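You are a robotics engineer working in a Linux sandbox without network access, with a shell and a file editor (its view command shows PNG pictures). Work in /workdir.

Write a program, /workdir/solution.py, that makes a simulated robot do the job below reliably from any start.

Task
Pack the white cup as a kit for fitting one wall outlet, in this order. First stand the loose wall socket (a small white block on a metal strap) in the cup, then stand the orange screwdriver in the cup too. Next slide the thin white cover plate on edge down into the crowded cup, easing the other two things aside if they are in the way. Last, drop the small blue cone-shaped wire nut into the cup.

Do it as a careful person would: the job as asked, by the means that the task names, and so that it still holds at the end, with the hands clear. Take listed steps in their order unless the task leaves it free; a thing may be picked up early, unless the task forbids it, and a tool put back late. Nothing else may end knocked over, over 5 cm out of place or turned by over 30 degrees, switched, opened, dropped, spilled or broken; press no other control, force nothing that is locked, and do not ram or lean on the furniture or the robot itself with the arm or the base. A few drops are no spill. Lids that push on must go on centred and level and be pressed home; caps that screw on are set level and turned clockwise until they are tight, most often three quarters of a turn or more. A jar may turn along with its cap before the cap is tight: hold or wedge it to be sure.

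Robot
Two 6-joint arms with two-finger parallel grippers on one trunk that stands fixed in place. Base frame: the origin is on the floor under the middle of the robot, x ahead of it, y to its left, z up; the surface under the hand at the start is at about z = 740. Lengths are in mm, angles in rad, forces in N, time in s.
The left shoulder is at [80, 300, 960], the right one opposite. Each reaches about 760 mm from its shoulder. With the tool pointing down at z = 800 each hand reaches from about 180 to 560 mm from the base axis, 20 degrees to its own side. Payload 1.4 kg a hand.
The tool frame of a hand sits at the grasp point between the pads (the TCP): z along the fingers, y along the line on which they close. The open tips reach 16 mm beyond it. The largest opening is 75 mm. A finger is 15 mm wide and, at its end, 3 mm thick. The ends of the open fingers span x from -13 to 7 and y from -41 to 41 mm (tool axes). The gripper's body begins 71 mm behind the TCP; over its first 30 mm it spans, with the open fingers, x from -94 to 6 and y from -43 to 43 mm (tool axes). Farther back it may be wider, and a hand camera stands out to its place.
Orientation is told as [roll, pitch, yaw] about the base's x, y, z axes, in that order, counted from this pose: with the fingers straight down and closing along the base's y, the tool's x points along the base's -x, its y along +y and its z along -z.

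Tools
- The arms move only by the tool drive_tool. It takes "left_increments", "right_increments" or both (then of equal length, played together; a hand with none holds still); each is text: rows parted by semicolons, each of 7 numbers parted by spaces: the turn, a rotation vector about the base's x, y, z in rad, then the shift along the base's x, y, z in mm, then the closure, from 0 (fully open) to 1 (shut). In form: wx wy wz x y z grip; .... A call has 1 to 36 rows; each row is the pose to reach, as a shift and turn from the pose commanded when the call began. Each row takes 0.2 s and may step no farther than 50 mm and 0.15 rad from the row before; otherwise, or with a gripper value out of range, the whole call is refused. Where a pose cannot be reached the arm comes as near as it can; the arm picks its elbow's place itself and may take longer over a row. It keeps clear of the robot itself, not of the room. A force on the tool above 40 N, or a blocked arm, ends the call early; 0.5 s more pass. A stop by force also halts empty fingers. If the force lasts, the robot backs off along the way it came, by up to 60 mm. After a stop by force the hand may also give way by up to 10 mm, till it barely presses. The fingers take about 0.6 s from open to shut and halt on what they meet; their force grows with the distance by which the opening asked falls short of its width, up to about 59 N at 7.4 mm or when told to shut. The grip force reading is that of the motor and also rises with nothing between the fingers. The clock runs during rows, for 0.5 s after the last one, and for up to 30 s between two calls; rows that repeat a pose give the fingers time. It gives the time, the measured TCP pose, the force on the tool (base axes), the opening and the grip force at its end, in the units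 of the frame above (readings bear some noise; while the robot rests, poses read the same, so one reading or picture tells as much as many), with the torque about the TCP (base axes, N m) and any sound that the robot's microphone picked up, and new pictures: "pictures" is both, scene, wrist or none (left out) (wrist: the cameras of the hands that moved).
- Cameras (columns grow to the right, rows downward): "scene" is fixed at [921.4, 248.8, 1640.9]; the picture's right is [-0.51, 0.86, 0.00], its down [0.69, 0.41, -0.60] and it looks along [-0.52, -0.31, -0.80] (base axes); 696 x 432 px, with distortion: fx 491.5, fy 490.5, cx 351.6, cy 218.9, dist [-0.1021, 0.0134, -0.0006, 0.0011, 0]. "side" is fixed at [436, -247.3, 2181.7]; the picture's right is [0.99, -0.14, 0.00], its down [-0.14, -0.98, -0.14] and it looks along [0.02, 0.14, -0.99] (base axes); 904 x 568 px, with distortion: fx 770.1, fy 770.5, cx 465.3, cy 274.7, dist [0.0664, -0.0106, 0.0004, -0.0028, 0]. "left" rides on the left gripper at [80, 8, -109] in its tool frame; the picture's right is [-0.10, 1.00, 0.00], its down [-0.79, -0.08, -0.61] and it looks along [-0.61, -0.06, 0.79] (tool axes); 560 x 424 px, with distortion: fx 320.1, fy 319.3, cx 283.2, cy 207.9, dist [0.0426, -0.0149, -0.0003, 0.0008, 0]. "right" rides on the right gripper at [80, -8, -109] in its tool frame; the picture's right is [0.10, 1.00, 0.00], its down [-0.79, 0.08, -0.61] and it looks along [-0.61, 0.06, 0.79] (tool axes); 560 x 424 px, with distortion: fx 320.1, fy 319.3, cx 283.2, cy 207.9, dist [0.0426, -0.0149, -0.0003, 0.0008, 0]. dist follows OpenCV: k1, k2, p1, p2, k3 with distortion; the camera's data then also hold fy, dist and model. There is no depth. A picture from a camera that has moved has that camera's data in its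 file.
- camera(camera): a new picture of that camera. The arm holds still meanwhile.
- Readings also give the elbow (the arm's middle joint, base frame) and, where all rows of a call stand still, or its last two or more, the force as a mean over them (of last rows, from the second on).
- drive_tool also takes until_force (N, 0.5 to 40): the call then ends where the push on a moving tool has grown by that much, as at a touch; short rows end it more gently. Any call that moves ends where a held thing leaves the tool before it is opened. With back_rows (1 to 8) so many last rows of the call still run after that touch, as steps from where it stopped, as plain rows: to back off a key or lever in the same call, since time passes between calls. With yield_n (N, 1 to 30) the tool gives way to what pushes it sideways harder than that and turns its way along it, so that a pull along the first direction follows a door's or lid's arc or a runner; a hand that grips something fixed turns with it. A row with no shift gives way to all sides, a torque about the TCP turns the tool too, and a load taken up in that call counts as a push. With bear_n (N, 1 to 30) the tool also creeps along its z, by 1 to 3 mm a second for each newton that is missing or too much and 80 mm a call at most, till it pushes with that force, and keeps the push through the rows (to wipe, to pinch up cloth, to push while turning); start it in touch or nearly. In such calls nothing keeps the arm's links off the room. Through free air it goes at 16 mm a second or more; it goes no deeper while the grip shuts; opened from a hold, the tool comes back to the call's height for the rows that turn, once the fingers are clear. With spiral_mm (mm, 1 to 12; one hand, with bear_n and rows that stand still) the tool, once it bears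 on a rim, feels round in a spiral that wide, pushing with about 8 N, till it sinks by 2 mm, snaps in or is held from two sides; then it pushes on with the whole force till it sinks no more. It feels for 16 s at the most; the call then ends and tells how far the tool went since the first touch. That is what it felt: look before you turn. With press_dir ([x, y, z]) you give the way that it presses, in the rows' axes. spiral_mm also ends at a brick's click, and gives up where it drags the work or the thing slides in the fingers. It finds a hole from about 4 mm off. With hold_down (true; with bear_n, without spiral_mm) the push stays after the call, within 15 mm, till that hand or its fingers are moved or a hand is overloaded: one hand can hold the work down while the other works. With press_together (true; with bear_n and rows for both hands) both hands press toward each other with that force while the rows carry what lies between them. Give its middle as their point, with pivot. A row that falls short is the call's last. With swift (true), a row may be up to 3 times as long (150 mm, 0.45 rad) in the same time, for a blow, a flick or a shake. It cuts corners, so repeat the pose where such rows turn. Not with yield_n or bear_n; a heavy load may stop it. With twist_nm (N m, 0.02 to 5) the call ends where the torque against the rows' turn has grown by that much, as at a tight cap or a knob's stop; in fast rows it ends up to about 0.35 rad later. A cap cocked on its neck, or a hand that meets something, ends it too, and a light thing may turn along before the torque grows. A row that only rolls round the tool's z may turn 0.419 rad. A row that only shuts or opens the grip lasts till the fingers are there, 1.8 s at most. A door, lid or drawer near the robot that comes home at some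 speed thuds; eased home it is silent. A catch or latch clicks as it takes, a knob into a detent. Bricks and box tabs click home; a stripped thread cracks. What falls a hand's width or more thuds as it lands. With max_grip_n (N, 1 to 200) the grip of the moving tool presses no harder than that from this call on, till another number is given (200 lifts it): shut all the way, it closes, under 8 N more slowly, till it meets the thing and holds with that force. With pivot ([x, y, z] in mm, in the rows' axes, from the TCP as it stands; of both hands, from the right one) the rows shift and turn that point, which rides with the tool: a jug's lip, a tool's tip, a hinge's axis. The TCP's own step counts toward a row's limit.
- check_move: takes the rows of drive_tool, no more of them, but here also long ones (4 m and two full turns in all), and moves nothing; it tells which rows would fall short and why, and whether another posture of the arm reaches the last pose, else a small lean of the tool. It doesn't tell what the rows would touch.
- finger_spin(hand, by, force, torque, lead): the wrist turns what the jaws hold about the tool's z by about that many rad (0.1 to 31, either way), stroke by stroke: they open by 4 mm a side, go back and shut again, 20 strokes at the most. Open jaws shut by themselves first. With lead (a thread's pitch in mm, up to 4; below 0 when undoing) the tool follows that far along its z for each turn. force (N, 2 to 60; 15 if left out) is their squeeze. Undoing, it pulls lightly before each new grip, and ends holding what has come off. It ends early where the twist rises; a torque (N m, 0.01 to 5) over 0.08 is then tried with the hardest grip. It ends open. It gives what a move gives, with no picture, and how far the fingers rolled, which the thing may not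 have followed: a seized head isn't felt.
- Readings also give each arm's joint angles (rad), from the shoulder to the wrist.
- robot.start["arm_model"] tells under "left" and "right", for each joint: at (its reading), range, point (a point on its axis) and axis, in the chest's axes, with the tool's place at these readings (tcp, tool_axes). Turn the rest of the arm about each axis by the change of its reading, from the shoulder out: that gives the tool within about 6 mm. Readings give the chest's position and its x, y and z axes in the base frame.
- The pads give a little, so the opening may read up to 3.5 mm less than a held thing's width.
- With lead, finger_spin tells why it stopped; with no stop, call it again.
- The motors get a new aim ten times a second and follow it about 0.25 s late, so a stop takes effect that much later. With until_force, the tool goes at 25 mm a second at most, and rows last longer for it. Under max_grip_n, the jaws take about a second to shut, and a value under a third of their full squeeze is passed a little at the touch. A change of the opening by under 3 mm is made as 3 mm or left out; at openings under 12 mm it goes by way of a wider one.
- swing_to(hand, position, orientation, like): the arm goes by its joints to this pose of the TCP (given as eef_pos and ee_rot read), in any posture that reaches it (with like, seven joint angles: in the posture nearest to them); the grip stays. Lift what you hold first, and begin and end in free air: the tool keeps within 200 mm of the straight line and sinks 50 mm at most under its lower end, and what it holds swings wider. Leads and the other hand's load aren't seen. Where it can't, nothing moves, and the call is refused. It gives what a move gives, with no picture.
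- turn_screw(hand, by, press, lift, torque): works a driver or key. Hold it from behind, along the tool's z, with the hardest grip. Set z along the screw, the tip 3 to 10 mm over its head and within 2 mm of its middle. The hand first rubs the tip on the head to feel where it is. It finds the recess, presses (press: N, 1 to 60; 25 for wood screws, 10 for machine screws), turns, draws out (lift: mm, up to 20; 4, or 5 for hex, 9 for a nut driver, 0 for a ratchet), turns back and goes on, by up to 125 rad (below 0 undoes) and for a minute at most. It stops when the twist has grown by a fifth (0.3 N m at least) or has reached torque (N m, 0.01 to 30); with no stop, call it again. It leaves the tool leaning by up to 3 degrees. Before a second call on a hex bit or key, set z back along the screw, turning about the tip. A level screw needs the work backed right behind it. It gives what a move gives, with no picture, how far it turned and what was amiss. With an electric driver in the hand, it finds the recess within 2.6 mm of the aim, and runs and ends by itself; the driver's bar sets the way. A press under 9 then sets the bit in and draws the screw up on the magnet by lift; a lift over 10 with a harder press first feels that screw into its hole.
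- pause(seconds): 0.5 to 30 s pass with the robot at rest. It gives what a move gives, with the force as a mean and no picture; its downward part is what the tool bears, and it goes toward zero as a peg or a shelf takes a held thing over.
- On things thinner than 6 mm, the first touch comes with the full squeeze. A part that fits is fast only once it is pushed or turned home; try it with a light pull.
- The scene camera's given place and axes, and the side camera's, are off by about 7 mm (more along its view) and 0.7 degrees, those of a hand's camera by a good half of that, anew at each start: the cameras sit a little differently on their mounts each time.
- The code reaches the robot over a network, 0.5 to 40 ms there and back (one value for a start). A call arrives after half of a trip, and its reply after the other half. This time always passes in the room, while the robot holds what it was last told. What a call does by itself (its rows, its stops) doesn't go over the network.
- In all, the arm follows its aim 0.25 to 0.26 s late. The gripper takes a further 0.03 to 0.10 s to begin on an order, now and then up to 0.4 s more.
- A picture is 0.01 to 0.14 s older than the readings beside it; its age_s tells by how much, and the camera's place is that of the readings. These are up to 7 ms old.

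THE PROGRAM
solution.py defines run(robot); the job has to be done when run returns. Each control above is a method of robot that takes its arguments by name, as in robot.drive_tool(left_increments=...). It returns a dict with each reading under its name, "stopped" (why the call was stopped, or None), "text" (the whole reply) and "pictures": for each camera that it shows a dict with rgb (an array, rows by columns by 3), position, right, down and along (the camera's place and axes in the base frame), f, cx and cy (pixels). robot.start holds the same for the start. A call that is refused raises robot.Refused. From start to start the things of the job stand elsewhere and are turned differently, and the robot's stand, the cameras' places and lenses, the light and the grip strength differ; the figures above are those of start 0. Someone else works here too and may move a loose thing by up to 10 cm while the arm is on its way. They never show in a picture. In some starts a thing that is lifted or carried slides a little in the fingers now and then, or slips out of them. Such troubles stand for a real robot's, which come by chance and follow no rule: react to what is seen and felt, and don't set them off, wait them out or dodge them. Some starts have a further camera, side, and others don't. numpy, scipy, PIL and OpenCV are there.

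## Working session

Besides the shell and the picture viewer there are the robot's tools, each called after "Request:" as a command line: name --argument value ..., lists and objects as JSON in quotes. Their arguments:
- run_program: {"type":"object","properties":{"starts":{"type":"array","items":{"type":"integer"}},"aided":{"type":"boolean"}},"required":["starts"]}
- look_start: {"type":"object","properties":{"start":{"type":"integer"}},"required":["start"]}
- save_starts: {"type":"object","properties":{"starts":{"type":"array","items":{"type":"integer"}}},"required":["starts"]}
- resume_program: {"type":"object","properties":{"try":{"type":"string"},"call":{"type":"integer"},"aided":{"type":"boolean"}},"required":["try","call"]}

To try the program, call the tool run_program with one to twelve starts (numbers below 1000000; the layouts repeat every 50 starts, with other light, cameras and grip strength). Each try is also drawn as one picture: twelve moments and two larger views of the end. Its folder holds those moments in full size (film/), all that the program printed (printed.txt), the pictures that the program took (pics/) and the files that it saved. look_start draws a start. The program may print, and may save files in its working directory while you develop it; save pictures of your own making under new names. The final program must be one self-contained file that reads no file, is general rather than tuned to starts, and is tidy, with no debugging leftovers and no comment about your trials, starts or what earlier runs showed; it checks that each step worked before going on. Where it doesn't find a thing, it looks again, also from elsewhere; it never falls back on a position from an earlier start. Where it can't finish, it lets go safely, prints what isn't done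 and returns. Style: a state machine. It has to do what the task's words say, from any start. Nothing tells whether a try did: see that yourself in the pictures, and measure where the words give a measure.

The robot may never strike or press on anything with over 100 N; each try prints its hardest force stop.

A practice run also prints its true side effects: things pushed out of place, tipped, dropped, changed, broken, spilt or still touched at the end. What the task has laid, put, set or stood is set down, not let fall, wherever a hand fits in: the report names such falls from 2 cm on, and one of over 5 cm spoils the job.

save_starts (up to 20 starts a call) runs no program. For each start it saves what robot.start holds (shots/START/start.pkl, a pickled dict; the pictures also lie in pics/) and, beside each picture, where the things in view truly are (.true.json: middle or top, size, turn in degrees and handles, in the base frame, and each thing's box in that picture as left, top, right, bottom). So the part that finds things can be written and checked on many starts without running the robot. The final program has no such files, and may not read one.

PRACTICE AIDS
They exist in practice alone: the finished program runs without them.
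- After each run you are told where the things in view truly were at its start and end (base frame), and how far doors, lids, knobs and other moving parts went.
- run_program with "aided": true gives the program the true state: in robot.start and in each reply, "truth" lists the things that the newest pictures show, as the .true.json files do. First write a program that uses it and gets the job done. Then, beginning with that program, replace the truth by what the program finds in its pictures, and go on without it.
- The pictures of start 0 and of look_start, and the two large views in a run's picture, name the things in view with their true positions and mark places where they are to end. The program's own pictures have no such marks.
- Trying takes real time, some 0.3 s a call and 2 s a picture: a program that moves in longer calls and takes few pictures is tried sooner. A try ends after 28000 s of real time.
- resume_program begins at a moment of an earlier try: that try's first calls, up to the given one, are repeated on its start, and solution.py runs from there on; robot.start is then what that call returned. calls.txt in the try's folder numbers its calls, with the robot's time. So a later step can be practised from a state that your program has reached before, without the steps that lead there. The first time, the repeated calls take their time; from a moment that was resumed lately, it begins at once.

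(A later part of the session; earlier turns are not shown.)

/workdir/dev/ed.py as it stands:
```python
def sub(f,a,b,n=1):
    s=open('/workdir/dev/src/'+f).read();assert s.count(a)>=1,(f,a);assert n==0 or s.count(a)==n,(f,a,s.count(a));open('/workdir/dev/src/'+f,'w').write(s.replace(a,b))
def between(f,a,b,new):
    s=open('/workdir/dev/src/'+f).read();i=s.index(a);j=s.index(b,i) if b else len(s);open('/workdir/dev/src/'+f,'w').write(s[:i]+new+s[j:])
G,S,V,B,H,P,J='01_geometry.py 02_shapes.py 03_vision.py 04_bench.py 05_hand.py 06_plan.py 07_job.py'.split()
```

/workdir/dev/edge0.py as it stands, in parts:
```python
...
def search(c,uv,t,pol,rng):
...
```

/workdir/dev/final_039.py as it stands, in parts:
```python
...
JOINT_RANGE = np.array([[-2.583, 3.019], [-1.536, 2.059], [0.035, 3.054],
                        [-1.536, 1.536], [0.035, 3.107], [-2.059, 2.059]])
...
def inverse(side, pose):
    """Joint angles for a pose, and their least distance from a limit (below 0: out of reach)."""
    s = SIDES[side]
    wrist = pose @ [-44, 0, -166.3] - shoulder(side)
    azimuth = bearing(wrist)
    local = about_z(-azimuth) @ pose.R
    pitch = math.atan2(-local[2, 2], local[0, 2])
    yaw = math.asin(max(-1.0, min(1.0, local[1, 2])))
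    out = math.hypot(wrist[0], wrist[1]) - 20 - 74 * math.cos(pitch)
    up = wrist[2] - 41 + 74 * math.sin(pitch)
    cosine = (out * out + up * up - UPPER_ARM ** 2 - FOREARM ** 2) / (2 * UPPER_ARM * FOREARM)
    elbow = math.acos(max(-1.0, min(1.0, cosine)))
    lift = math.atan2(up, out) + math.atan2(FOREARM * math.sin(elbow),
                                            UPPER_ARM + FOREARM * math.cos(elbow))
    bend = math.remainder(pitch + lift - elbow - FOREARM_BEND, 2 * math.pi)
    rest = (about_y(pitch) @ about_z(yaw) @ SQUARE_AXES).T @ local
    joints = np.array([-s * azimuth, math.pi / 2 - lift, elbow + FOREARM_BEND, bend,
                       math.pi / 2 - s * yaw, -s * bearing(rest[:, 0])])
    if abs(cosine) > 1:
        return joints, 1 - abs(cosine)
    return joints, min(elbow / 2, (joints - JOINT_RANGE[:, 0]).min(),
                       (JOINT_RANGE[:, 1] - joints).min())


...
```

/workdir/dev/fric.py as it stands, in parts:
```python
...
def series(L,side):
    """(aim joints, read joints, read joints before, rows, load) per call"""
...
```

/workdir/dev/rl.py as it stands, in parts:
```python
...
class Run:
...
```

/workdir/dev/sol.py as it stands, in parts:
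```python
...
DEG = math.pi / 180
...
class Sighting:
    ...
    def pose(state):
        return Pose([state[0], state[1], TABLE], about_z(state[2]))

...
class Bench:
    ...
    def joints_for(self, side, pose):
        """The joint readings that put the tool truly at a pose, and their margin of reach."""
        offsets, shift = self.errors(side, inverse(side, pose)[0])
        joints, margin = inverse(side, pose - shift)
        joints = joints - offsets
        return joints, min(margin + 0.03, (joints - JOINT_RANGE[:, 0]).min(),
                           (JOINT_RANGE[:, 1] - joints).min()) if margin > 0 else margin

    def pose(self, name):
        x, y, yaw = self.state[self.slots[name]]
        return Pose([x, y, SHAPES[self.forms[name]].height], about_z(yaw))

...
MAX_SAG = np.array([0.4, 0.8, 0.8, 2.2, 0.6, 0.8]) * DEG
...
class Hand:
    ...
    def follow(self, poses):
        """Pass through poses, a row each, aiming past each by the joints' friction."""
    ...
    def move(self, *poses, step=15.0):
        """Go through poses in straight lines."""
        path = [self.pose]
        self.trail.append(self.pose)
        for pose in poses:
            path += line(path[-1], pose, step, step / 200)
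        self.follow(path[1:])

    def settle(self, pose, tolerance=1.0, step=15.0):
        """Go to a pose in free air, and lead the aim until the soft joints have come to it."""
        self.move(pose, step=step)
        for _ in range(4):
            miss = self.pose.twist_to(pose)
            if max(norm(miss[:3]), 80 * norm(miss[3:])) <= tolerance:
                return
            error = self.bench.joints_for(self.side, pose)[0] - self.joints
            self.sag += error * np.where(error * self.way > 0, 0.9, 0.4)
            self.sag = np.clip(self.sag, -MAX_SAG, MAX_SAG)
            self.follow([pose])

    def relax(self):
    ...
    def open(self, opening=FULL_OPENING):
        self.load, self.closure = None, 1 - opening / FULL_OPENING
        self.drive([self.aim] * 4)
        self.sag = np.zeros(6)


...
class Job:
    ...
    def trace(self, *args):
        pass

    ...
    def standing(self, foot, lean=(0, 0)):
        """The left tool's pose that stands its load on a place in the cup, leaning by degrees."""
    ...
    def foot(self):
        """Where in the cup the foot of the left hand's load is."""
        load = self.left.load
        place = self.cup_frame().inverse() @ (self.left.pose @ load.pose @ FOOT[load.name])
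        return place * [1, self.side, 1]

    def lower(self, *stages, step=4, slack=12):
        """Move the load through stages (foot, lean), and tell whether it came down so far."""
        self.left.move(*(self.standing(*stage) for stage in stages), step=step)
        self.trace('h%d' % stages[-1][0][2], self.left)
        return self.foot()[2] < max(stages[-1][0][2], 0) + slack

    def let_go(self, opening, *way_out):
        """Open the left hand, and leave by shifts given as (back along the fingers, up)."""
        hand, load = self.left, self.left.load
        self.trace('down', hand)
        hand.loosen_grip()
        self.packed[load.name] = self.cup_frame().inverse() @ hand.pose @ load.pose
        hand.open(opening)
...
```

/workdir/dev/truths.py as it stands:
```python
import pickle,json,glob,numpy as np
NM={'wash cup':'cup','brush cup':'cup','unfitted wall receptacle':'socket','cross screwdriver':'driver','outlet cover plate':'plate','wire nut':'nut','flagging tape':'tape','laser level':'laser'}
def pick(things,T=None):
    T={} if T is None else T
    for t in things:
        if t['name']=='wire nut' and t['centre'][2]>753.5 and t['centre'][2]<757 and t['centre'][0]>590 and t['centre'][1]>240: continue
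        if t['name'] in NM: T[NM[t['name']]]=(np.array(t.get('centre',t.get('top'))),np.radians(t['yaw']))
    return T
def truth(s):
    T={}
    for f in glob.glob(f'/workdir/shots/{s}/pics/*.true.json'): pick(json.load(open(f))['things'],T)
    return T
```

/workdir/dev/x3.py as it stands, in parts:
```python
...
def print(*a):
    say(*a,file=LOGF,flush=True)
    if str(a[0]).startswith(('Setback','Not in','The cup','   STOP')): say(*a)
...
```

```bash
cd /workdir; cat > /tmp/p.py <<'E'
__name__='x'
exec(open('/workdir/dev/fric.py').read())
R=Run(sys.argv[1]);a,b=int(sys.argv[2]),int(sys.argv[3])
for i,A,q,prev,z in series(R.L,'left'):
    if a<=i<=b: print(i,'%.1f'%R.L[i][2]['clock'],len(A)-1,'aim',(A[-1,1:4]/DEG).round(1),'daim',((A[-1]-A[0])[1:4]/DEG).round(1),'err',((q-A[-1])[1:4]/DEG).round(1),'dq',((q-prev)[1:4]/DEG).round(1),R.L[i][2]['left_ft_force'])
E
python3 /tmp/p.py 041_start40 9 78; python3 - <<'E'
import pickle
L=pickle.load(open('/workdir/runs/041_start40/log.pkl','rb'))
for i in (19,25,26,33): print(i,L[i][2]['text'].split('chest axes')[1][60:600])
E
```

```text
10 25.5 13 aim [43.1 80.4 43.2] daim [-5.6 27.2  6.2] err [ 0.8 -0.1 -0.4] dq [-4.1 26.5  5.6] [4.8, -1.0, -0.7]
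12 28.6 10 aim [73.9 23.3 79. ] daim [ 30.8 -57.1  35.8] err [ 1.6 -1.2  1.4] dq [ 31.6 -58.1  37.6] [7.2, -3.3, -0.9]
14 35.3 25 aim [-13.9 112.6  61. ] daim [-87.8  89.3 -18.1] err [ 0.3 -0.6  0.2] dq [-89.1  89.9 -19.2] [2.6, 0.4, 1.7]
15 39.3 16 aim [36.8 87.5 43.3] daim [ 50.7 -25.1 -17.7] err [-0.4  0.1  0.1] dq [ 50.  -24.4 -17.8] [-7.3, 3.9, -0.1]
17 43.7 12 aim [74.2 22.7 79.2] daim [ 37.4 -64.8  36. ] err [1.5 0.3 0.6] dq [ 39.3 -64.6  36.4] [9.4, -3.1, -1.0]
19 47.8 2 aim [71.7 32.1 71.3] daim [-2.5  9.4 -8. ] err [ 0.6 -2.6  0.9] dq [-3.5  6.5 -7.7] [6.7, -2.4, -0.5]
20 48.5 1 aim [73.  32.9 70.6] daim [ 1.3  0.8 -0.7] err [-2.2 -0.5 -1. ] dq [-1.5  2.9 -2.6] [-11.9, 2.8, 5.1]
21 49.3 1 aim [73.8 32.2 71.7] daim [ 0.8 -0.8  1.1] err [ 0.6 -1.6  1.7] dq [ 3.6 -1.9  3.8] [8.6, -2.1, 1.0]
22 50.0 1 aim [71.7 32.9 70.5] daim [-2.1  0.8 -1.1] err [ 2.9 -3.5  2.5] dq [ 0.2 -1.1 -0.4] [-0.6, -0.2, -0.3]
23 50.8 1 aim [70.9 32.9 69.1] daim [-0.8 -0.  -1.4] err [ 0.9 -0.8  0.9] dq [-2.8  2.7 -3. ] [1.4, -1.2, -1.8]
25 53.1 5 aim [84.1 19.  75. ] daim [ 13.2 -14.    5.9] err [ 0.2  2.3 -0.1] dq [ 12.5 -10.8   4.9] [-0.1, -0.5, -0.9]
26 53.9 1 aim [82.8 19.  76.3] daim [-1.3 -0.   1.3] err [ 1.3 -5.2  2.4] dq [-0.2 -7.6  3.8] [-4.1, -0.4, 2.3]
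27 54.6 1 aim [82.9 18.9 75.4] daim [ 0.  -0.1 -0.9] err [ 1.4 -3.4  2.3] dq [ 0.2  1.7 -1. ] [1.4, -0.5, 0.2]
28 55.3 1 aim [82.9 18.9 75.1] daim [-0.  -0.  -0.4] err [ 0.8 -4.7  1.6] dq [-0.7 -1.3 -1.1] [-3.4, 1.2, 3.3]
29 56.1 1 aim [84.4 18.8 75.7] daim [ 1.5 -0.1  0.6] err [-1.7  2.5 -1.8] dq [-0.9  7.1 -2.8] [6.9, -1.1, 1.3]
30 58.0 7 aim [84.2 18.8 74.2] daim [-0.2  0.  -1.5] err [-1.6 -5.1  2.3] dq [-0.1 -7.5  2.7] [-2.1, -0.4, 9.7]
31 60.8 6 aim [84.2 18.8 74.2] daim [0. 0. 0.] err [ 0.  -2.7  1.3] dq [ 1.6  2.3 -1. ] [3.3, -0.9, 3.6]
32 62.5 6 aim [77.7 18.8 81. ] daim [-6.4 -0.   6.8] err [ 0.1  1.4 -0.7] dq [-6.4  4.1  4.7] [-4.2, -0.1, 0.0]
34 70.5 19 aim [-14.8 112.   59. ] daim [-58.   33.2  -1.7] err [ 1.1 -1.7  0.7] dq [-56.9  31.4  -1.1] [2.1, 0.3, 1.6]
36 75.6 19 aim [45.3 76.9 62.6] daim [ 58.9 -35.6   1.8] err [-0.4  0.4  0.2] dq [ 58.5 -34.9   2.2] [-10.8, 2.2, -0.2]
37 77.0 4 aim [49.7 80.9 54.5] daim [ 4.4  3.9 -8.1] err [-0.6  0.1  0.2] dq [ 4.2  3.6 -8.1] [-0.7, 0.6, 1.1]
38 77.7 1 aim [50.2 81.2 55.6] daim [0.5 0.4 1.1] err [-0.6  0.1 -0.3] dq [0.4 0.4 0.6] [2.9, -0.4, 0.5]
39 78.4 1 aim [50.2 81.3 56.8] daim [0.1 0.  1.2] err [-0.5  0.2 -0.1] dq [0.2 0.1 1.3] [3.8, -1.0, -0.1]
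40 79.8 4 aim [52.1 82.  53.8] daim [ 1.9  0.7 -3. ] err [-0.7 -0.1  0.6] dq [ 1.7  0.4 -2.3] [-1.3, 0.3, 2.3]
41 80.5 1 aim [51.4 81.5 54.3] daim [-0.8 -0.5  0.5] err [ 0.   0.4 -0.1] dq [ 0.  -0.  -0.2] [1.2, -0.7, -0.2]
42 82.0 4 aim [51.4 81.5 54.3] daim [0. 0. 0.] err [ 0.   0.4 -0.1] dq [-0.  0.  0.] [-1.4, 0.5, -1.1]
43 83.6 5 aim [44.8 77.  65.2] daim [-6.5 -4.5 10.9] err [ 0.8  0.7 -0.6] dq [-5.8 -4.2 10.4] [-0.1, -0.7, -1.8]
44 91.0 34 aim [71.6 35.  87.4] daim [ 26.8 -42.   22.2] err [ 0.9 -1.6  1.1] dq [ 26.9 -44.3  23.9] [8.8, 1.7, 0.4]
46 93.4 5 aim [59.  58.2 78.8] daim [-12.6  23.2  -8.7] err [ 0.1  1.2 -0.8] dq [-13.5  26.  -10.6] [-6.2, 0.1, -1.7]
48 100.9 22 aim [-14.7 113.3  60.2] daim [-73.7  55.1 -18.5] err [ 0.2 -0.3  0. ] dq [-73.6  53.6 -17.7] [2.2, -1.0, 1.3]
49 104.2 13 aim [ 13.3 127.2  14.5] daim [ 28.   13.9 -45.7] err [-0.7 -0.1  0.3] dq [ 27.1  14.1 -45.5] [0.0, -0.1, 2.5]
51 109.7 18 aim [67.8 42.9 86.3] daim [ 54.5 -84.3  71.8] err [-0.6 -0.9  0.1] dq [ 54.6 -85.   71.7] [4.0, 0.4, 1.0]
53 112.3 4 aim [68.9 47.7 80.7] daim [ 1.1  4.8 -5.6] err [-0.5 -0.6  0.3] dq [ 1.1  5.1 -5.4] [1.5, 0.2, 0.5]
55 114.0 3 aim [75.1 40.2 83. ] daim [ 6.2 -7.5  2.2] err [-1.6  1.2 -0.3] dq [ 5.1 -5.7  1.6] [-1.7, -1.1, 1.9]
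56 114.7 1 aim [75.8 39.5 83.1] daim [ 0.8 -0.8  0.1] err [-0.6 -0.3  0.4] dq [ 1.7 -2.2  0.8] [2.7, 0.4, 0.4]
57 115.6 1 aim [74.2 40.6 82.4] daim [-1.6  1.1 -0.6] err [0.5 0.2 0.1] dq [-0.5  1.5 -1. ] [12.4, -0.2, -3.1]
58 116.3 1 aim [73.9 39.9 82.9] daim [-0.3 -0.6  0.5] err [ 0.1  1.3 -0.7] dq [-0.7  0.5 -0.3] [6.8, 0.4, -2.1]
59 117.5 3 aim [76.2 40.1 81.3] daim [ 2.3  0.2 -1.6] err [-0.6  0.2  0.4] dq [ 1.5 -0.9 -0.5] [-3.9, -0.4, 1.8]
60 120.2 6 aim [76.2 40.1 81.3] daim [0. 0. 0.] err [-0.1 -0.5  0.3] dq [ 0.5 -0.7 -0.2] [-3.0, -0.3, 1.3]
61 121.7 5 aim [70.3 35.7 87.4] daim [-5.9 -4.5  6.1] err [ 0.8  0.6 -0.5] dq [-5.  -3.4  5.4] [13.5, 1.2, -1.9]
62 128.9 33 aim [49.2 56.4  9.9] daim [-21.1  20.7 -77.5] err [-0.6  1.   1.5] dq [-22.5  21.1 -75.5] [-5.6, 3.9, -1.7]
63 130.2 4 aim [60.4 39.1 16.3] daim [ 11.3 -17.3   6.4] err [-0.5  0.3  0.7] dq [ 11.4 -18.    5.6] [-10.3, 5.8, -1.8]
64 131.0 1 aim [59.  39.8 15.6] daim [-1.4  0.7 -0.7] err [ 0.9 -0.5  1.2] dq [-0.1 -0.  -0.1] [3.0, -2.9, -1.1]
68 138.8 2 aim [61.1 39.6 15.3] daim [ 2.1 -0.2 -0.3] err [-0.9 -0.2  0.9] dq [ 0.3  0.1 -0.6] [0.2, -0.3, 2.5]
69 139.5 1 aim [61.3 39.8 15. ] daim [ 0.2  0.1 -0.3] err [-0.8  0.5  0.7] dq [ 0.3  0.9 -0.6] [-2.1, 1.4, -0.3]
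70 140.2 1 aim [61.3 38.9 15.4] daim [-0.  -0.8  0.4] err [-0.4  0.4  0.8] dq [ 0.4 -0.9  0.6] [-9.1, 4.5, -2.7]
71 141.2 1 aim [59.8 39.6 14.9] daim [-1.5  0.6 -0.5] err [0.7 0.8 0.3] dq [-0.4  1.  -1. ] [-5.8, 3.0, -2.1]
72 141.9 1 aim [59.8 38.7 15.5] daim [-0.1 -0.9  0.6] err [0.6 0.8 0.6] dq [-0.1 -0.9  0.9] [4.5, -2.9, 0.4]
73 143.4 5 aim [63.3 44.9  8.2] daim [ 3.6  6.2 -7.3] err [-0.9  0.6  0.8] dq [ 2.   6.  -7.1] [1.8, -1.2, 1.1]
74 145.6 7 aim [72.6 38.9  6.3] daim [ 9.3 -6.  -1.9] err [-0.3  0.7  0.4] dq [ 9.9 -5.9 -2.2] [-14.6, 7.0, 1.7]
75 146.3 1 aim [71.3 39.6  6.8] daim [-1.4  0.6  0.5] err [ 0.7  0.5 -0.2] dq [-0.3  0.5 -0.2] [-4.6, 2.7, -1.6]
76 148.3 7 aim [77.3 34.4  6.9] daim [ 6.  -5.2  0.1] err [-1.1  1.1  0.4] dq [ 4.2 -4.6  0.7] [-5.5, 2.8, 0.2]
77 149.2 2 aim [77.3 34.4  6.9] daim [0. 0. 0.] err [-0.8  0.9  0.3] dq [ 0.2 -0.3 -0.2] [-6.4, 4.4, 3.1]
78 150.7 4 aim [77.3 34.4  6.9] daim [0. 0. 0.] err [-0.6  0.3  0.2] dq [ 0.2 -0.6 -0.1] [-2.0, 1.3, 1.2]
19 
25 
26 
33 so far: 1
stopped in row 13 (left hand): the arm was blocked; the commanded pose is now the measured one
```

```bash
cd /workdir; cat > solution.py <<'E'
import numpy as np
def run(robot):
    for dz in (0, -3, -3, -3, -3, -3, -3):
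        r = robot.drive_tool(left_increments='0 0 0 0 0 %d 1' % dz, pictures='scene')
        T = {t['name']: t for t in r['truth']}
        print(dz, r['left_eef_pos'], r['left_ft_force'], [(n[:6], T[n].get('centre'), T[n].get('tilt')) for n in ('brush cup', 'cross screwdriver', 'outlet cover plate') if n in T])
E
```

```text
(no output)
```

Request:
resume_program --try "039_start40" --call 167 --aided true

```text
start 40: the program ran to its end; ended at 302 s after 7 calls; force stops 0; side effects: plate is still touched; picture: runs/044_start40/film.png
truly, at the start (base frame, mm): unfitted wall receptacle middle [556.0, 185.0, 752.0], turned 52.0 degrees; wash cup top [649.0, -63.0, 744.0], turned 159.0 degrees; cross screwdriver middle [377.0, -385.0, 755.0], turned 33.0 degrees; outlet cover plate middle [504.0, 31.0, 743.0], turned -58.0 degrees; wire nut middle [603.0, 71.0, 752.0], turned -16.0 degrees; pendulum lock middle [539.0, -390.0, 787.0], turned to -0.0 degrees (shut 0.0, open 44.0); laser level switch middle [574.0, -389.0, 841.0], turned to -0.0 degrees (shut 0.0, open 44.0); laser level middle [580.0, -400.0, 787.0], turned -75.0 degrees; flagging tape middle [510.0, -140.0, 755.0], turned -90.0 degrees; wire nut middle [654.0, 374.0, 755.0], turned -97.0 degrees; stud finder middle [420.0, -580.0, 756.0], turned 70.0 degrees; wire nut middle [682.0, 342.0, 755.0], turned -87.0 degrees; wire nut middle [654.0, 469.0, 755.0], turned -180.0 degrees; stud finder switch middle [405.0, -620.0, 778.0], turned to -0.0 degrees (shut 0.0, open 44.0); wire nut middle [710.0, 311.0, 755.0], turned -171.0 degrees; wire nut middle [682.0, 438.0, 755.0], turned -175.0 degrees
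truly, at the end (base frame, mm): unfitted wall receptacle middle [674.0, -69.0, 795.0], turned 57.0 degrees; wash cup top [654.0, -63.0, 744.0], turned 156.0 degrees; cross screwdriver middle [655.0, -81.0, 833.0], turned 64.0 degrees; outlet cover plate middle [651.0, -53.0, 901.0], turned 58.0 degrees; wire nut middle [603.0, 71.0, 752.0], turned -16.0 degrees; brush cup middle [654.0, -63.0, 795.0], turned 156.0 degrees; voltage pen switch middle [759.0, -27.0, 767.0], turned to -0.0 degrees (shut 0.0, open 44.0); voltage pen middle [813.0, -18.0, 751.0], turned 10.0 degrees; flagging tape middle [510.0, -140.0, 755.0], turned -90.0 degrees; water jug cap middle [850.0, -200.0, 993.0], turned -60.0 degrees; water jug middle [855.0, -209.0, 869.0], turned -60.0 degrees; laser level switch middle [574.0, -389.0, 841.0], turned to -0.0 degrees (shut 0.0, open 44.0); pendulum lock middle [539.0, -390.0, 787.0], turned to -0.0 degrees (shut 0.0, open 44.0); print button middle [900.0, 95.0, 792.0], slid to -0.0 (shut 0.0, open 3.0); stud finder middle [420.0, -580.0, 756.0], turned 70.0 degrees; stud finder switch middle [405.0, -620.0, 778.0], turned to -0.0 degrees (shut 0.0, open 44.0)
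truly, parts that move: pendulum lock turns from 0 (shut) to 44 (open) degrees: -0 at the start, -0 to -0 on the way, -0 at the end; laser level switch turns from 0 (shut) to 44 (open) degrees: -0 at the start, -0 to -0 on the way, -0 at the end; stud finder switch turns from 0 (shut) to 44 (open) degrees: -0 at the start, -0 to -0 on the way, -0 at the end; voltage pen switch turns from 0 (shut) to 44 (open) degrees: -0 at the start, -0 to -0 on the way, -0 at the end; print button slides from 0 (shut) to 3 (open) mm: -0 at the start, -0 to -0 on the way, -0 at the end
0 [651.2, -30.6, 960.7] [3.8, -1.3, 0.6] [('brush ', [654.0, -63.0, 795.0], 0), ('cross ', [655.0, -81.0, 833.0], 94), ('outlet', [650.0, -53.0, 913.0], 91)]
-3 [650.8, -30.4, 958.0] [3.9, -1.5, 1.4] [('brush ', [654.0, -63.0, 795.0], 0), ('cross ', [655.0, -81.0, 833.0], 94), ('outlet', [650.0, -52.0, 910.0], 91)]
-3 [651.3, -30.2, 957.2] [2.2, -1.5, 1.2] [('brush ', [654.0, -63.0, 795.0], 0), ('cross ', [655.0, -81.0, 833.0], 94), ('outlet', [650.0, -53.0, 909.0], 91)]
-3 [651.1, -31.3, 955.8] [10.1, -4.2, 1.4] [('brush ', [654.0, -63.0, 795.0], 0), ('cross ', [655.0, -81.0, 833.0], 94), ('outlet', [651.0, -53.0, 908.0], 91)]
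-3 [651.1, -30.3, 952.7] [2.0, -1.2, 1.2] [('brush ', [654.0, -63.0, 795.0], 0), ('cross ', [655.0, -81.0, 833.0], 94), ('outlet', [650.0, -52.0, 905.0], 91)]
-3 [651.1, -30.9, 951.7] [1.2, -1.1, 1.8] [('brush ', [654.0, -63.0, 795.0], 0), ('cross ', [655.0, -81.0, 833.0], 94), ('outlet', [651.0, -53.0, 904.0], 91)]
-3 [651.5, -30.1, 949.0] [7.3, -4.1, 1.8] [('brush ', [654.0, -63.0, 795.0], 0), ('cross ', [655.0, -81.0, 833.0], 94), ('outlet', [651.0, -53.0, 901.0], 91)]
```

Request:
resume_program --try "039_start40" --call 166 --aided true

```text
start 40: the program ran to its end; ended at 300 s after 7 calls; force stops 0; side effects: plate is still touched; picture: runs/045_start40/film.png
truly, at the start (base frame, mm): unfitted wall receptacle middle [556.0, 185.0, 752.0], turned 52.0 degrees; wash cup top [649.0, -63.0, 744.0], turned 159.0 degrees; cross screwdriver middle [377.0, -385.0, 755.0], turned 33.0 degrees; outlet cover plate middle [504.0, 31.0, 743.0], turned -58.0 degrees; wire nut middle [603.0, 71.0, 752.0], turned -16.0 degrees; pendulum lock middle [539.0, -390.0, 787.0], turned to -0.0 degrees (shut 0.0, open 44.0); laser level switch middle [574.0, -389.0, 841.0], turned to -0.0 degrees (shut 0.0, open 44.0); laser level middle [580.0, -400.0, 787.0], turned -75.0 degrees; flagging tape middle [510.0, -140.0, 755.0], turned -90.0 degrees; wire nut middle [654.0, 374.0, 755.0], turned -97.0 degrees; stud finder middle [420.0, -580.0, 756.0], turned 70.0 degrees; wire nut middle [682.0, 342.0, 755.0], turned -87.0 degrees; wire nut middle [654.0, 469.0, 755.0], turned -180.0 degrees; stud finder switch middle [405.0, -620.0, 778.0], turned to -0.0 degrees (shut 0.0, open 44.0); wire nut middle [710.0, 311.0, 755.0], turned -171.0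 degrees; wire nut middle [682.0, 438.0, 755.0], turned -175.0 degrees
truly, at the end (base frame, mm): unfitted wall receptacle middle [674.0, -69.0, 795.0], turned 57.0 degrees; wash cup top [654.0, -63.0, 744.0], turned 156.0 degrees; cross screwdriver middle [655.0, -81.0, 833.0], turned 64.0 degrees; outlet cover plate middle [650.0, -52.0, 913.0], turned 59.0 degrees; wire nut middle [603.0, 71.0, 752.0], turned -16.0 degrees; brush cup middle [654.0, -63.0, 795.0], turned 156.0 degrees; voltage pen switch middle [759.0, -27.0, 767.0], turned to -0.0 degrees (shut 0.0, open 44.0); water jug cap middle [850.0, -200.0, 993.0], turned -60.0 degrees; voltage pen middle [813.0, -18.0, 751.0], turned 10.0 degrees; flagging tape middle [510.0, -140.0, 755.0], turned -90.0 degrees; water jug middle [855.0, -209.0, 869.0], turned -60.0 degrees; laser level switch middle [574.0, -389.0, 841.0], turned to -0.0 degrees (shut 0.0, open 44.0); pendulum lock middle [539.0, -390.0, 787.0], turned to -0.0 degrees (shut 0.0, open 44.0); print button middle [900.0, 95.0, 792.0], slid to -0.0 (shut 0.0, open 3.0); stud finder middle [420.0, -580.0, 756.0], turned 70.0 degrees; stud finder switch middle [405.0, -620.0, 778.0], turned to -0.0 degrees (shut 0.0, open 44.0)
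truly, parts that move: pendulum lock turns from 0 (shut) to 44 (open) degrees: -0 at the start, -0 to -0 on the way, -0 at the end; laser level switch turns from 0 (shut) to 44 (open) degrees: -0 at the start, -0 to -0 on the way, -0 at the end; stud finder switch turns from 0 (shut) to 44 (open) degrees: -0 at the start, -0 to -0 on the way, -0 at the end; voltage pen switch turns from 0 (shut) to 44 (open) degrees: -0 at the start, -0 to -0 on the way, -0 at the end; print button slides from 0 (shut) to 3 (open) mm: -0 at the start, -0 to -0 on the way, -0 at the end; label dial turns from 0 (shut) to 120 (open) degrees: 0 at the start, 0 to 0 on the way, 0 at the end
0 [651.1, -29.8, 968.1] [-2.7, 1.5, -2.0] [('brush ', [654.0, -63.0, 795.0], 0), ('cross ', [655.0, -81.0, 833.0], 94), ('outlet', [649.0, -51.0, 919.0], 90)]
-3 [650.9, -30.0, 968.7] [4.4, -1.5, 0.7] [('brush ', [654.0, -63.0, 795.0], 0), ('cross ', [655.0, -81.0, 833.0], 94), ('outlet', [649.0, -52.0, 920.0], 90)]
-3 [651.1, -30.2, 968.9] [4.8, -2.7, 2.5] [('brush ', [654.0, -63.0, 795.0], 0), ('cross ', [655.0, -81.0, 833.0], 94), ('outlet', [650.0, -52.0, 920.0], 90)]
-3 [651.0, -30.1, 967.1] [4.5, -1.9, 1.7] [('brush ', [654.0, -63.0, 795.0], 0), ('cross ', [655.0, -81.0, 833.0], 94), ('outlet', [650.0, -52.0, 919.0], 90)]
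-3 [650.7, -29.6, 962.9] [4.6, -2.1, 1.9] [('brush ', [654.0, -63.0, 795.0], 0), ('cross ', [655.0, -81.0, 833.0], 94), ('outlet', [649.0, -52.0, 915.0], 90)]
-3 [651.1, -30.0, 962.1] [4.7, -2.6, 0.8] [('brush ', [654.0, -63.0, 795.0], 0), ('cross ', [655.0, -81.0, 833.0], 94), ('outlet', [650.0, -52.0, 914.0], 90)]
-3 [650.9, -30.0, 961.0] [3.0, -1.3, 0.2] [('brush ', [654.0, -63.0, 795.0], 0), ('cross ', [655.0, -81.0, 833.0], 94), ('outlet', [650.0, -52.0, 913.0], 91)]
```

```bash
cd /workdir; cp dev/final_039.py solution.py; grep -l "in the way\|did not reach" runs/0[234]*/printed.txt; cat > /tmp/lag.py <<'E'
import glob,re,numpy as np,collections
D=collections.defaultdict(list)
for f in sorted(glob.glob('/workdir/runs/0[234]*/trace.txt')):
    n=f.split('/')[3]
    if n[:3] not in ('027','028','031','035','037','038','041'): continue
    st=''
    for l in open(f):
        m=re.match(r'\s*\d+\s+\d+s (\w+) (\w+)',l)
        if m: st=m.group(1)
        m=re.search(r'#\d+ h(-?\d+) foot \[\s*(-?\d+)\s+(-?\d+)\s+(-?\d+)\]',l)
        if m: D[st,int(m.group(1))].append((int(m.group(4))-max(0,int(m.group(1))),n))
for k,v in D.items():
    a=np.array([x[0] for x in v]);print(k,len(a),'min %d med %.0f p90 %.0f'%(a.min(),*np.percentile(a,[50,90])),sorted(v)[::-1][:5])
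E
python3 /tmp/lag.py
```

```text
runs/023_start22/printed.txt
runs/023_start5/printed.txt
runs/025_start0/printed.txt
runs/025_start4/printed.txt
runs/039_start40/printed.txt
('stand_socket', 16) 66 min -5 med 0 p90 1 [(1, '041_start45'), (1, '038_start3035'), (1, '038_start3023'), (1, '038_start3020'), (1, '038_start3005')]
('stand_socket', -3) 66 min -3 med -0 p90 2 [(5, '041_start45'), (4, '035_start1022'), (3, '037_start2030'), (3, '031_start36'), (3, '028_start29')]
('stand_screwdriver', 14) 66 min -2 med 0 p90 1 [(2, '038_start3005'), (2, '037_start2024'), (1, '041_start45'), (1, '038_start3026'), (1, '037_start2027')]
('stand_screwdriver', -1) 66 min 0 med 3 p90 5 [(6, '037_start2027'), (6, '027_start8'), (5, '038_start3017'), (5, '038_start3008'), (5, '035_start1022')]
('slide_plate', 119) 66 min -2 med 0 p90 1 [(2, '037_start2030'), (2, '037_start1037'), (2, '035_start1007'), (1, '041_start40'), (1, '038_start3020')]
('slide_plate', 103) 66 min -4 med 1 p90 2 [(4, '037_start2000'), (3, '041_start45'), (3, '035_start1022'), (3, '027_start15'), (3, '027_start12')]
('slide_plate', 75) 66 min -3 med 1 p90 2 [(5, '037_start2000'), (3, '037_start2009'), (3, '035_start1022'), (3, '035_start1010'), (3, '027_start11')]
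('slide_plate', 48) 66 min -3 med 1 p90 3 [(6, '037_start2000'), (5, '035_start1022'), (4, '035_start1007'), (4, '035_start1001'), (4, '028_start17')]
('slide_plate', 25) 66 min -4 med 1 p90 3 [(7, '037_start2000'), (5, '041_start45'), (5, '035_start1022'), (4, '028_start17'), (4, '027_start8')]
('slide_plate', 3) 66 min 0 med 3 p90 5 [(8, '028_start17'), (7, '031_start34'), (7, '028_start25'), (6, '035_start1001'), (6, '031_start32')]
```

```bash
cd /workdir; cat > /tmp/e.py <<'E'
exec(open('/workdir/dev/ed.py').read())
sub(H,'''            error = self.bench.joints_for(self.side, pose)[0] - self.joints
            self.sag += error * np.where(error * self.way > 0, 0.9, 0.4)
            self.sag = np.clip(self.sag, -MAX_SAG, MAX_SAG)
            self.follow([pose])
''','''            self.lead(pose)

    def lead(self, pose):
        """Aim farther by what the joints have fallen short of a pose."""
        error = self.bench.joints_for(self.side, pose)[0] - self.joints
        self.sag += error * np.where(error * self.way > 0, 0.9, 0.4)
        self.sag = np.clip(self.sag, -MAX_SAG, MAX_SAG)
        self.follow([pose])
''')
sub(J,'''        """Move the load through stages (foot, lean), and tell whether it came down so far."""
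        self.left.move(*(self.standing(*stage) for stage in stages), step=step)
        self.trace('h%d' % stages[-1][0][2], self.left)
        return self.foot()[2] < max(stages[-1][0][2], 0) + slack
''','''        """Move the load through stages (foot, lean), and tell whether it came down so far.

        If it stays just a little too high, the joints may have stuck, and it is led on once more.
        """
        poses, limit = [self.standing(*stage) for stage in stages], max(stages[-1][0][2], 0) + slack
        self.left.move(*poses, step=step)
        if -2 < self.foot()[2] - limit < 7:
            self.left.lead(poses[-1])
        self.trace('h%d' % stages[-1][0][2], self.left)
        return self.foot()[2] < limit
''')
E
python3 /tmp/e.py; cat > solution.py <<'E'
import numpy as np
FORCE = 20
def nut(r):
    return [(t['centre'], t.get('tilt')) for t in r.get('truth') or [] if t['name'] == 'wire nut' and not (753.5 < t['centre'][2] < 757 and t['centre'][0] > 690)]
def run(robot):
    print(robot.start['left_eef_pos'], robot.start['left_ee_rot'], nut(robot.start))
    r = robot.drive_tool(left_increments=';'.join(['0 0 0 0 0 0 1'] * 6), max_grip_n=FORCE, pictures='wrist')
    print(r['clock'], r['left_opening'], r['left_finger_force'], nut(r))
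    r = robot.drive_tool(left_increments=';'.join('0 0 0 0 0 %d 1' % z for z in (14, 28, 42, 56, 70)), pictures='wrist')
    print(r['clock'], r['left_opening'], r['left_eef_pos'], r['stopped'], nut(r))
    r = robot.drive_tool(left_increments=';'.join('0 0 0 0 %d %d 1' % (-12 * k, 7 * k) for k in range(1, 17)), pictures='both')
    print(r['clock'], r['left_opening'], r['left_eef_pos'], r['stopped'], nut(r))
    for _ in range(3):
        r = robot.camera(camera='side'); print(nut(r))
    robot.pause(seconds=3)
    r = robot.camera(camera='side'); print(nut(r))
E
```

```text
(no output)
```

Request:
resume_program --try "039_start45" --call 178 --aided true

```text
start 45: the program ran to its end; ended at 349 s after 8 calls; force stops 0; side effects: wire nut is still touched; picture: runs/046_start45/film.png
truly, at the start (base frame, mm): unfitted wall receptacle middle [399.0, 368.0, 752.0], turned 124.0 degrees; wash cup top [653.0, 92.0, 744.0], turned 156.0 degrees; cross screwdriver middle [419.0, -175.0, 755.0], turned -73.0 degrees; outlet cover plate middle [438.0, 138.0, 743.0], turned 109.0 degrees; wire nut middle [600.0, 351.0, 752.0], turned 108.0 degrees; pendulum lock middle [589.0, -340.0, 787.0], turned to -0.0 degrees (shut 0.0, open 44.0); laser level switch middle [624.0, -339.0, 841.0], turned to -0.0 degrees (shut 0.0, open 44.0); laser level middle [630.0, -350.0, 787.0], turned -75.0 degrees; stud finder middle [470.0, -530.0, 756.0], turned 70.0 degrees; stud finder switch middle [455.0, -570.0, 778.0], turned to -0.0 degrees (shut 0.0, open 44.0); flagging tape middle [510.0, 14.0, 755.0], turned -90.0 degrees; brush cup middle [653.0, 92.0, 795.0], turned 156.0 degrees; electrical box middle [630.0, -530.0, 775.0], turned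 -40.0 degrees; wire nut middle [704.0, 424.0, 755.0], turned -97.0 degrees; wire nut middle [732.0, 392.0, 755.0], turned -87.0 degrees; wire nut middle [760.0, 361.0, 755.0], turned -171.0 degrees
truly, at the end (base frame, mm): unfitted wall receptacle middle [680.0, 83.0, 796.0], turned -111.0 degrees; cross screwdriver middle [674.0, 103.0, 833.0], turned -111.0 degrees; outlet cover plate middle [647.0, 96.0, 801.0], turned -110.0 degrees; wire nut middle [600.0, 167.0, 931.0], turned 121.0 degrees; brush cup middle [659.0, 91.0, 795.0], turned 159.0 degrees; flagging tape middle [510.0, 14.0, 755.0], turned -90.0 degrees; voltage pen switch middle [809.0, 23.0, 767.0], turned to -0.0 degrees (shut 0.0, open 44.0); wire nut middle [760.0, 361.0, 755.0], turned -171.0 degrees; wire nut middle [732.0, 392.0, 755.0], turned -87.0 degrees; wire nut middle [704.0, 424.0, 755.0], turned -97.0 degrees; stud finder switch middle [455.0, -570.0, 778.0], turned to -0.0 degrees (shut 0.0, open 44.0); stud finder middle [470.0, -530.0, 756.0], turned 70.0 degrees; voltage pen middle [863.0, 32.0, 751.0], turned 10.0 degrees; wire nut middle [788.0, 392.0, 755.0], turned 7.0 degrees; pendulum lock middle [589.0, -340.0, 787.0], turned to -0.0 degrees (shut 0.0, open 44.0); laser level switch middle [624.0, -339.0, 841.0], turned to -0.0 degrees (shut 0.0, open 44.0)
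truly, parts that move: pendulum lock turns from 0 (shut) to 44 (open) degrees: -0 at the start, -0 to -0 on the way, -0 at the end; laser level switch turns from 0 (shut) to 44 (open) degrees: -0 at the start, -0 to -0 on the way, -0 at the end; stud finder switch turns from 0 (shut) to 44 (open) degrees: -0 at the start, -0 to -0 on the way, -0 at the end; voltage pen switch turns from 0 (shut) to 44 (open) degrees: -0 at the start, -0 to -0 on the way, -0 at the end; print button slides from 0 (shut) to 3 (open) mm: -0 at the start, -0 to -0 on the way, -0 at the end; label dial turns from 0 (shut) to 120 (open) degrees: 0 at the start, 0 to 0 on the way, 0 at the end
[588.6, 352.1, 765.8] [-0.023, -0.661, 0.012] [([600.0, 351.0, 752.0], 0)]
339.8 18.3 16.4 [([600.0, 351.0, 753.0], 0)]
341.4 18.3 [581.9, 352.9, 816.0] None [([592.0, 350.0, 802.0], 2)]
345.1 14.8 [584.8, 163.2, 945.5] None [([599.0, 167.0, 931.0], 1)]
[([599.0, 167.0, 931.0], 1)]
[([599.0, 167.0, 931.0], 1)]
[([599.0, 167.0, 931.0], 1)]
[([600.0, 167.0, 931.0], 1)]
```

```bash
cd /workdir; cat > solution.py <<'E'
import numpy as np
def nut(r):
    return [(t['centre'], t.get('tilt')) for t in r.get('truth') or [] if t['name'] == 'wire nut' and not (753.5 < t['centre'][2] < 757 and t['centre'][0] > 690)]
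def run(robot):
    print(robot.start['text'][:420], robot.start['stopped'], nut(robot.start))
    for _ in range(6):
        r = robot.camera(camera='side'); print(r.get('clock'), nut(r))
E
```

```text
(no output)
```

Request:
resume_program --try "039_start45" --call 181 --aided true

```text
start 45: the program ran to its end; ended at 345 s after 6 calls; force stops 0; side effects: wire nut is still touched; picture: runs/047_start45/film.png
truly, at the start (base frame, mm): unfitted wall receptacle middle [399.0, 368.0, 752.0], turned 124.0 degrees; wash cup top [653.0, 92.0, 744.0], turned 156.0 degrees; cross screwdriver middle [419.0, -175.0, 755.0], turned -73.0 degrees; outlet cover plate middle [438.0, 138.0, 743.0], turned 109.0 degrees; wire nut middle [600.0, 351.0, 752.0], turned 108.0 degrees; pendulum lock middle [589.0, -340.0, 787.0], turned to -0.0 degrees (shut 0.0, open 44.0); laser level switch middle [624.0, -339.0, 841.0], turned to -0.0 degrees (shut 0.0, open 44.0); laser level middle [630.0, -350.0, 787.0], turned -75.0 degrees; stud finder middle [470.0, -530.0, 756.0], turned 70.0 degrees; stud finder switch middle [455.0, -570.0, 778.0], turned to -0.0 degrees (shut 0.0, open 44.0); flagging tape middle [510.0, 14.0, 755.0], turned -90.0 degrees; brush cup middle [653.0, 92.0, 795.0], turned 156.0 degrees; electrical box middle [630.0, -530.0, 775.0], turned -40.0 degrees; wire nut middle [704.0, 424.0, 755.0], turned -97.0 degrees; wire nut middle [732.0, 392.0, 755.0], turned -87.0 degrees; wire nut middle [760.0, 361.0, 755.0], turned -171.0 degrees
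truly, at the end (base frame, mm): unfitted wall receptacle middle [680.0, 83.0, 796.0], turned -111.0 degrees; cross screwdriver middle [674.0, 103.0, 833.0], turned -111.0 degrees; outlet cover plate middle [647.0, 96.0, 801.0], turned -110.0 degrees; wire nut middle [618.0, 92.0, 913.0], turned 87.0 degrees; brush cup middle [659.0, 91.0, 795.0], turned 159.0 degrees; flagging tape middle [510.0, 14.0, 755.0], turned -90.0 degrees; voltage pen switch middle [809.0, 23.0, 767.0], turned to -0.0 degrees (shut 0.0, open 44.0); voltage pen middle [863.0, 32.0, 751.0], turned 10.0 degrees; stud finder switch middle [455.0, -570.0, 778.0], turned to -0.0 degrees (shut 0.0, open 44.0); stud finder middle [470.0, -530.0, 756.0], turned 70.0 degrees; wire nut middle [760.0, 361.0, 755.0], turned -171.0 degrees; pendulum lock middle [589.0, -340.0, 787.0], turned to -0.0 degrees (shut 0.0, open 44.0); wire nut middle [732.0, 392.0, 755.0], turned -87.0 degrees; laser level switch middle [624.0, -339.0, 841.0], turned to -0.0 degrees (shut 0.0, open 44.0); print button middle [950.0, 145.0, 792.0], slid to -0.0 (shut 0.0, open 3.0); wire nut middle [704.0, 424.0, 755.0], turned -97.0 degrees
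truly, parts that move: pendulum lock turns from 0 (shut) to 44 (open) degrees: -0 at the start, -0 to -0 on the way, -0 at the end; laser level switch turns from 0 (shut) to 44 (open) degrees: -0 at the start, -0 to -0 on the way, -0 at the end; stud finder switch turns from 0 (shut) to 44 (open) degrees: -0 at the start, -0 to -0 on the way, -0 at the end; voltage pen switch turns from 0 (shut) to 44 (open) degrees: -0 at the start, -0 to -0 on the way, -0 at the end; print button slides from 0 (shut) to 3 (open) mm: -0 at the start, -0 to -0 on the way, -0 at the end
clock: 344.7
left_eef_pos: [600.9, 92.0, 926.6]
left_ee_rot: [-0.045, -1.133, -0.316]
left_ft_force: [1.6, -0.4, 1.9]
left_moment: [0.06, 0.08, -0.03]
left_opening: 18.3
left_finger_force: 16.3
left_joint angles: [0.365, 0.546, 0.0, 1.749, -0.288, 1.571, 0.021]
left_elbow: [206.8, 244.0, 1185.9]
right_eef_pos: [303.5, -362.1, 997.2]
right_ee_rot: [-0.014, -0.407, -0.232]
right_ft_force: [1.5, 0.0, 0.3]
right_moment:  None [([618.0, 92.0, 913.0], 27)]
None [([618.0, 92.0, 913.0], 27)]
None [([618.0, 92.0, 913.0], 27)]
None [([618.0, 92.0, 913.0], 27)]
None [([618.0, 92.0, 913.0], 27)]
None [([618.0, 92.0, 913.0], 27)]
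None [([618.0, 92.0, 913.0], 27)]
```

```bash
cd /workdir; cp dev/final_039.py solution.py; cat dev/t_plan.py; cat dev/mk.py; ls shots | wc -l
```

```text
exec(open('/workdir/dev/rl.py').read())
from truths import truth
import time
N={'cup':'cup','socket':'socket','plate':'plate','screwdriver':'driver','nut':'nut'}
print(inverse('left',resting_pose('left')),hand_gap([CHEST],resting_pose('left'),75))
for s in map(int,sys.argv[1:]) if len(sys.argv)>1 else range(40):
    T=truth(s);P={n:Pose([*T[k][0][:2],SHAPES[n].height],about_z(T[k][1]+(math.pi/2 if n in('plate','socket') else 0))) for n,k in N.items()}
    j=Job.__new__(Job);j.bench=b=Bench();j.packed={};j.todo=list(ORDER)
    for n,p in P.items(): b.put(n,p)
    b.clutter['tape']=Pose(T['tape'][0])
    if 'laser' in T: b.clutter['laser level']=Pose(T['laser'][0],about_z(T['laser'][1]))
    j.near_edge=min(footprint(n,p)[:,0].min() for n,p in P.items() if n!='cup');j.facing=outward('left',P['cup'].p);j.side=max((1,-1),key=j.room_for_handle)
    out='%2d cup %d,%d side %+d'%(s,*P['cup'].p[:2],j.side);W=[0];j.trace=lambda t,w:W.__setitem__(0,w)
    for n in ORDER:
        try: j.choose();out+=' | %s %.2f %s%s'%(n[:3],W[0],j.pick.side[0],' ->%d,%d'%tuple(j.spot.p[:2]) if j.spot else '')
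        except Trouble as e: out+=' | %s NONE'%n
        b.known.discard(n);j.todo.pop(0)
        if n=='screwdriver': w=heading(j.side*HANDLE_BEARING);j.packed[n]=stood(n,-30*w,27.5*w)
    print(out,flush=True)
"""mk.py [RUN CALL STATE] [extra files]: practice build, optionally resuming from a snapshot"""
import sys,pickle,base64;sys.path.insert(0,'/workdir/dev')
import build
a=sys.argv[1:];snap=''
if a and not a[0].endswith('.py'):
    S=pickle.load(open('/workdir/runs/%s/snaps.pkl'%a[0],'rb'));k=(int(a[1]),a[2]);a=a[3:]
    snap='\nSNAP=(%d,%r)\n'%(k[0],base64.b64encode(S[k]).decode())
build.build(''.join(open(f).read() for f in ['/workdir/dev/x_common.py','/workdir/dev/x3.py']+a)+snap)
build.build('','/workdir/dev/sol.py')
40
```

```bash
cd /workdir; python3 dev/mk.py; (time python3 dev/t_plan.py > /tmp/plan_old.txt) 2>&1 | grep real; cat > /tmp/e.py <<'E'
exec(open('/workdir/dev/ed.py').read())
sub(G,'''    if abs(cosine) > 1:
        return joints, 1 - abs(cosine)
    return joints, min(elbow / 2, (joints - JOINT_RANGE[:, 0]).min(),
                       (JOINT_RANGE[:, 1] - joints).min())
''','''    return joints, min(1 - cosine, (joints - JOINT_RANGE[:, 0]).min(),
                       (JOINT_RANGE[:, 1] - joints).min())
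''')
sub(G,'''    """Joint angles for a pose, and their least distance from a limit (below 0: out of reach)."""
''','''    """Joint angles for a pose, and their least distance from a limit (below 0: out of reach).

    The straight arm counts as a limit too, since the arm sways when it comes near to that.
    """
''')
E
python3 /tmp/e.py; python3 dev/mk.py; python3 dev/t_plan.py > /tmp/plan_new.txt; diff /tmp/plan_old.txt /tmp/plan_new.txt | grep '^[<>]' | sort -k2,2n -s | cut -c1-150; cp dev/final_039.py solution.py
```

```text
real	0m4.991s
<  0 cup 685,-1 side +1 | soc 1.00 l ->527,250 | scr 1.26 r | pla 0.98 r ->477,-20 | nut 1.40 l
>  0 cup 685,-1 side +1 | soc 0.98 l ->527,250 | scr 1.26 r | pla 0.98 r ->477,-20 | nut 1.40 l
<  1 cup 617,90 side +1 | soc 0.96 l ->501,370 | scr 1.27 r | pla 1.00 l ->401,100 | nut 1.40 l
>  1 cup 617,90 side +1 | soc 0.92 l ->501,370 | scr 1.27 r | pla 1.00 l ->401,100 | nut 1.40 l
< 18 cup 538,46 side +1 | soc 0.99 l ->431,370 | scr 1.28 r | pla 0.98 r ->381,40 | nut 1.40 l
> 18 cup 538,46 side +1 | soc 0.99 l ->431,370 | scr 1.28 r | pla 0.98 r ->356,40 | nut 1.40 l
< 24 cup 647,60 side +1 | soc 0.97 l ->547,220 | scr 1.27 r | pla 0.99 l ->447,40 | nut 1.40 l
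> 24 cup 647,60 side +1 | soc 0.97 l ->547,220 | scr 1.27 r | pla 0.98 l ->447,40 | nut 1.40 l
< 27 cup 625,-124 side +1 | soc 0.99 l ->328,70 | scr 1.29 r | pla 0.97 l ->353,-20 | nut 1.40 l
> 27 cup 625,-124 side +1 | soc 0.99 l ->328,70 | scr 1.29 r | pla 0.97 r ->353,-20 | nut 1.40 l
< 33 cup 672,43 side +1 | soc 1.16 l | scr 1.18 r | pla 0.97 l ->498,10 | nut 1.40 l
> 33 cup 672,43 side +1 | soc 1.16 l | scr 1.18 r | pla 0.97 l ->498,40 | nut 1.40 l
```

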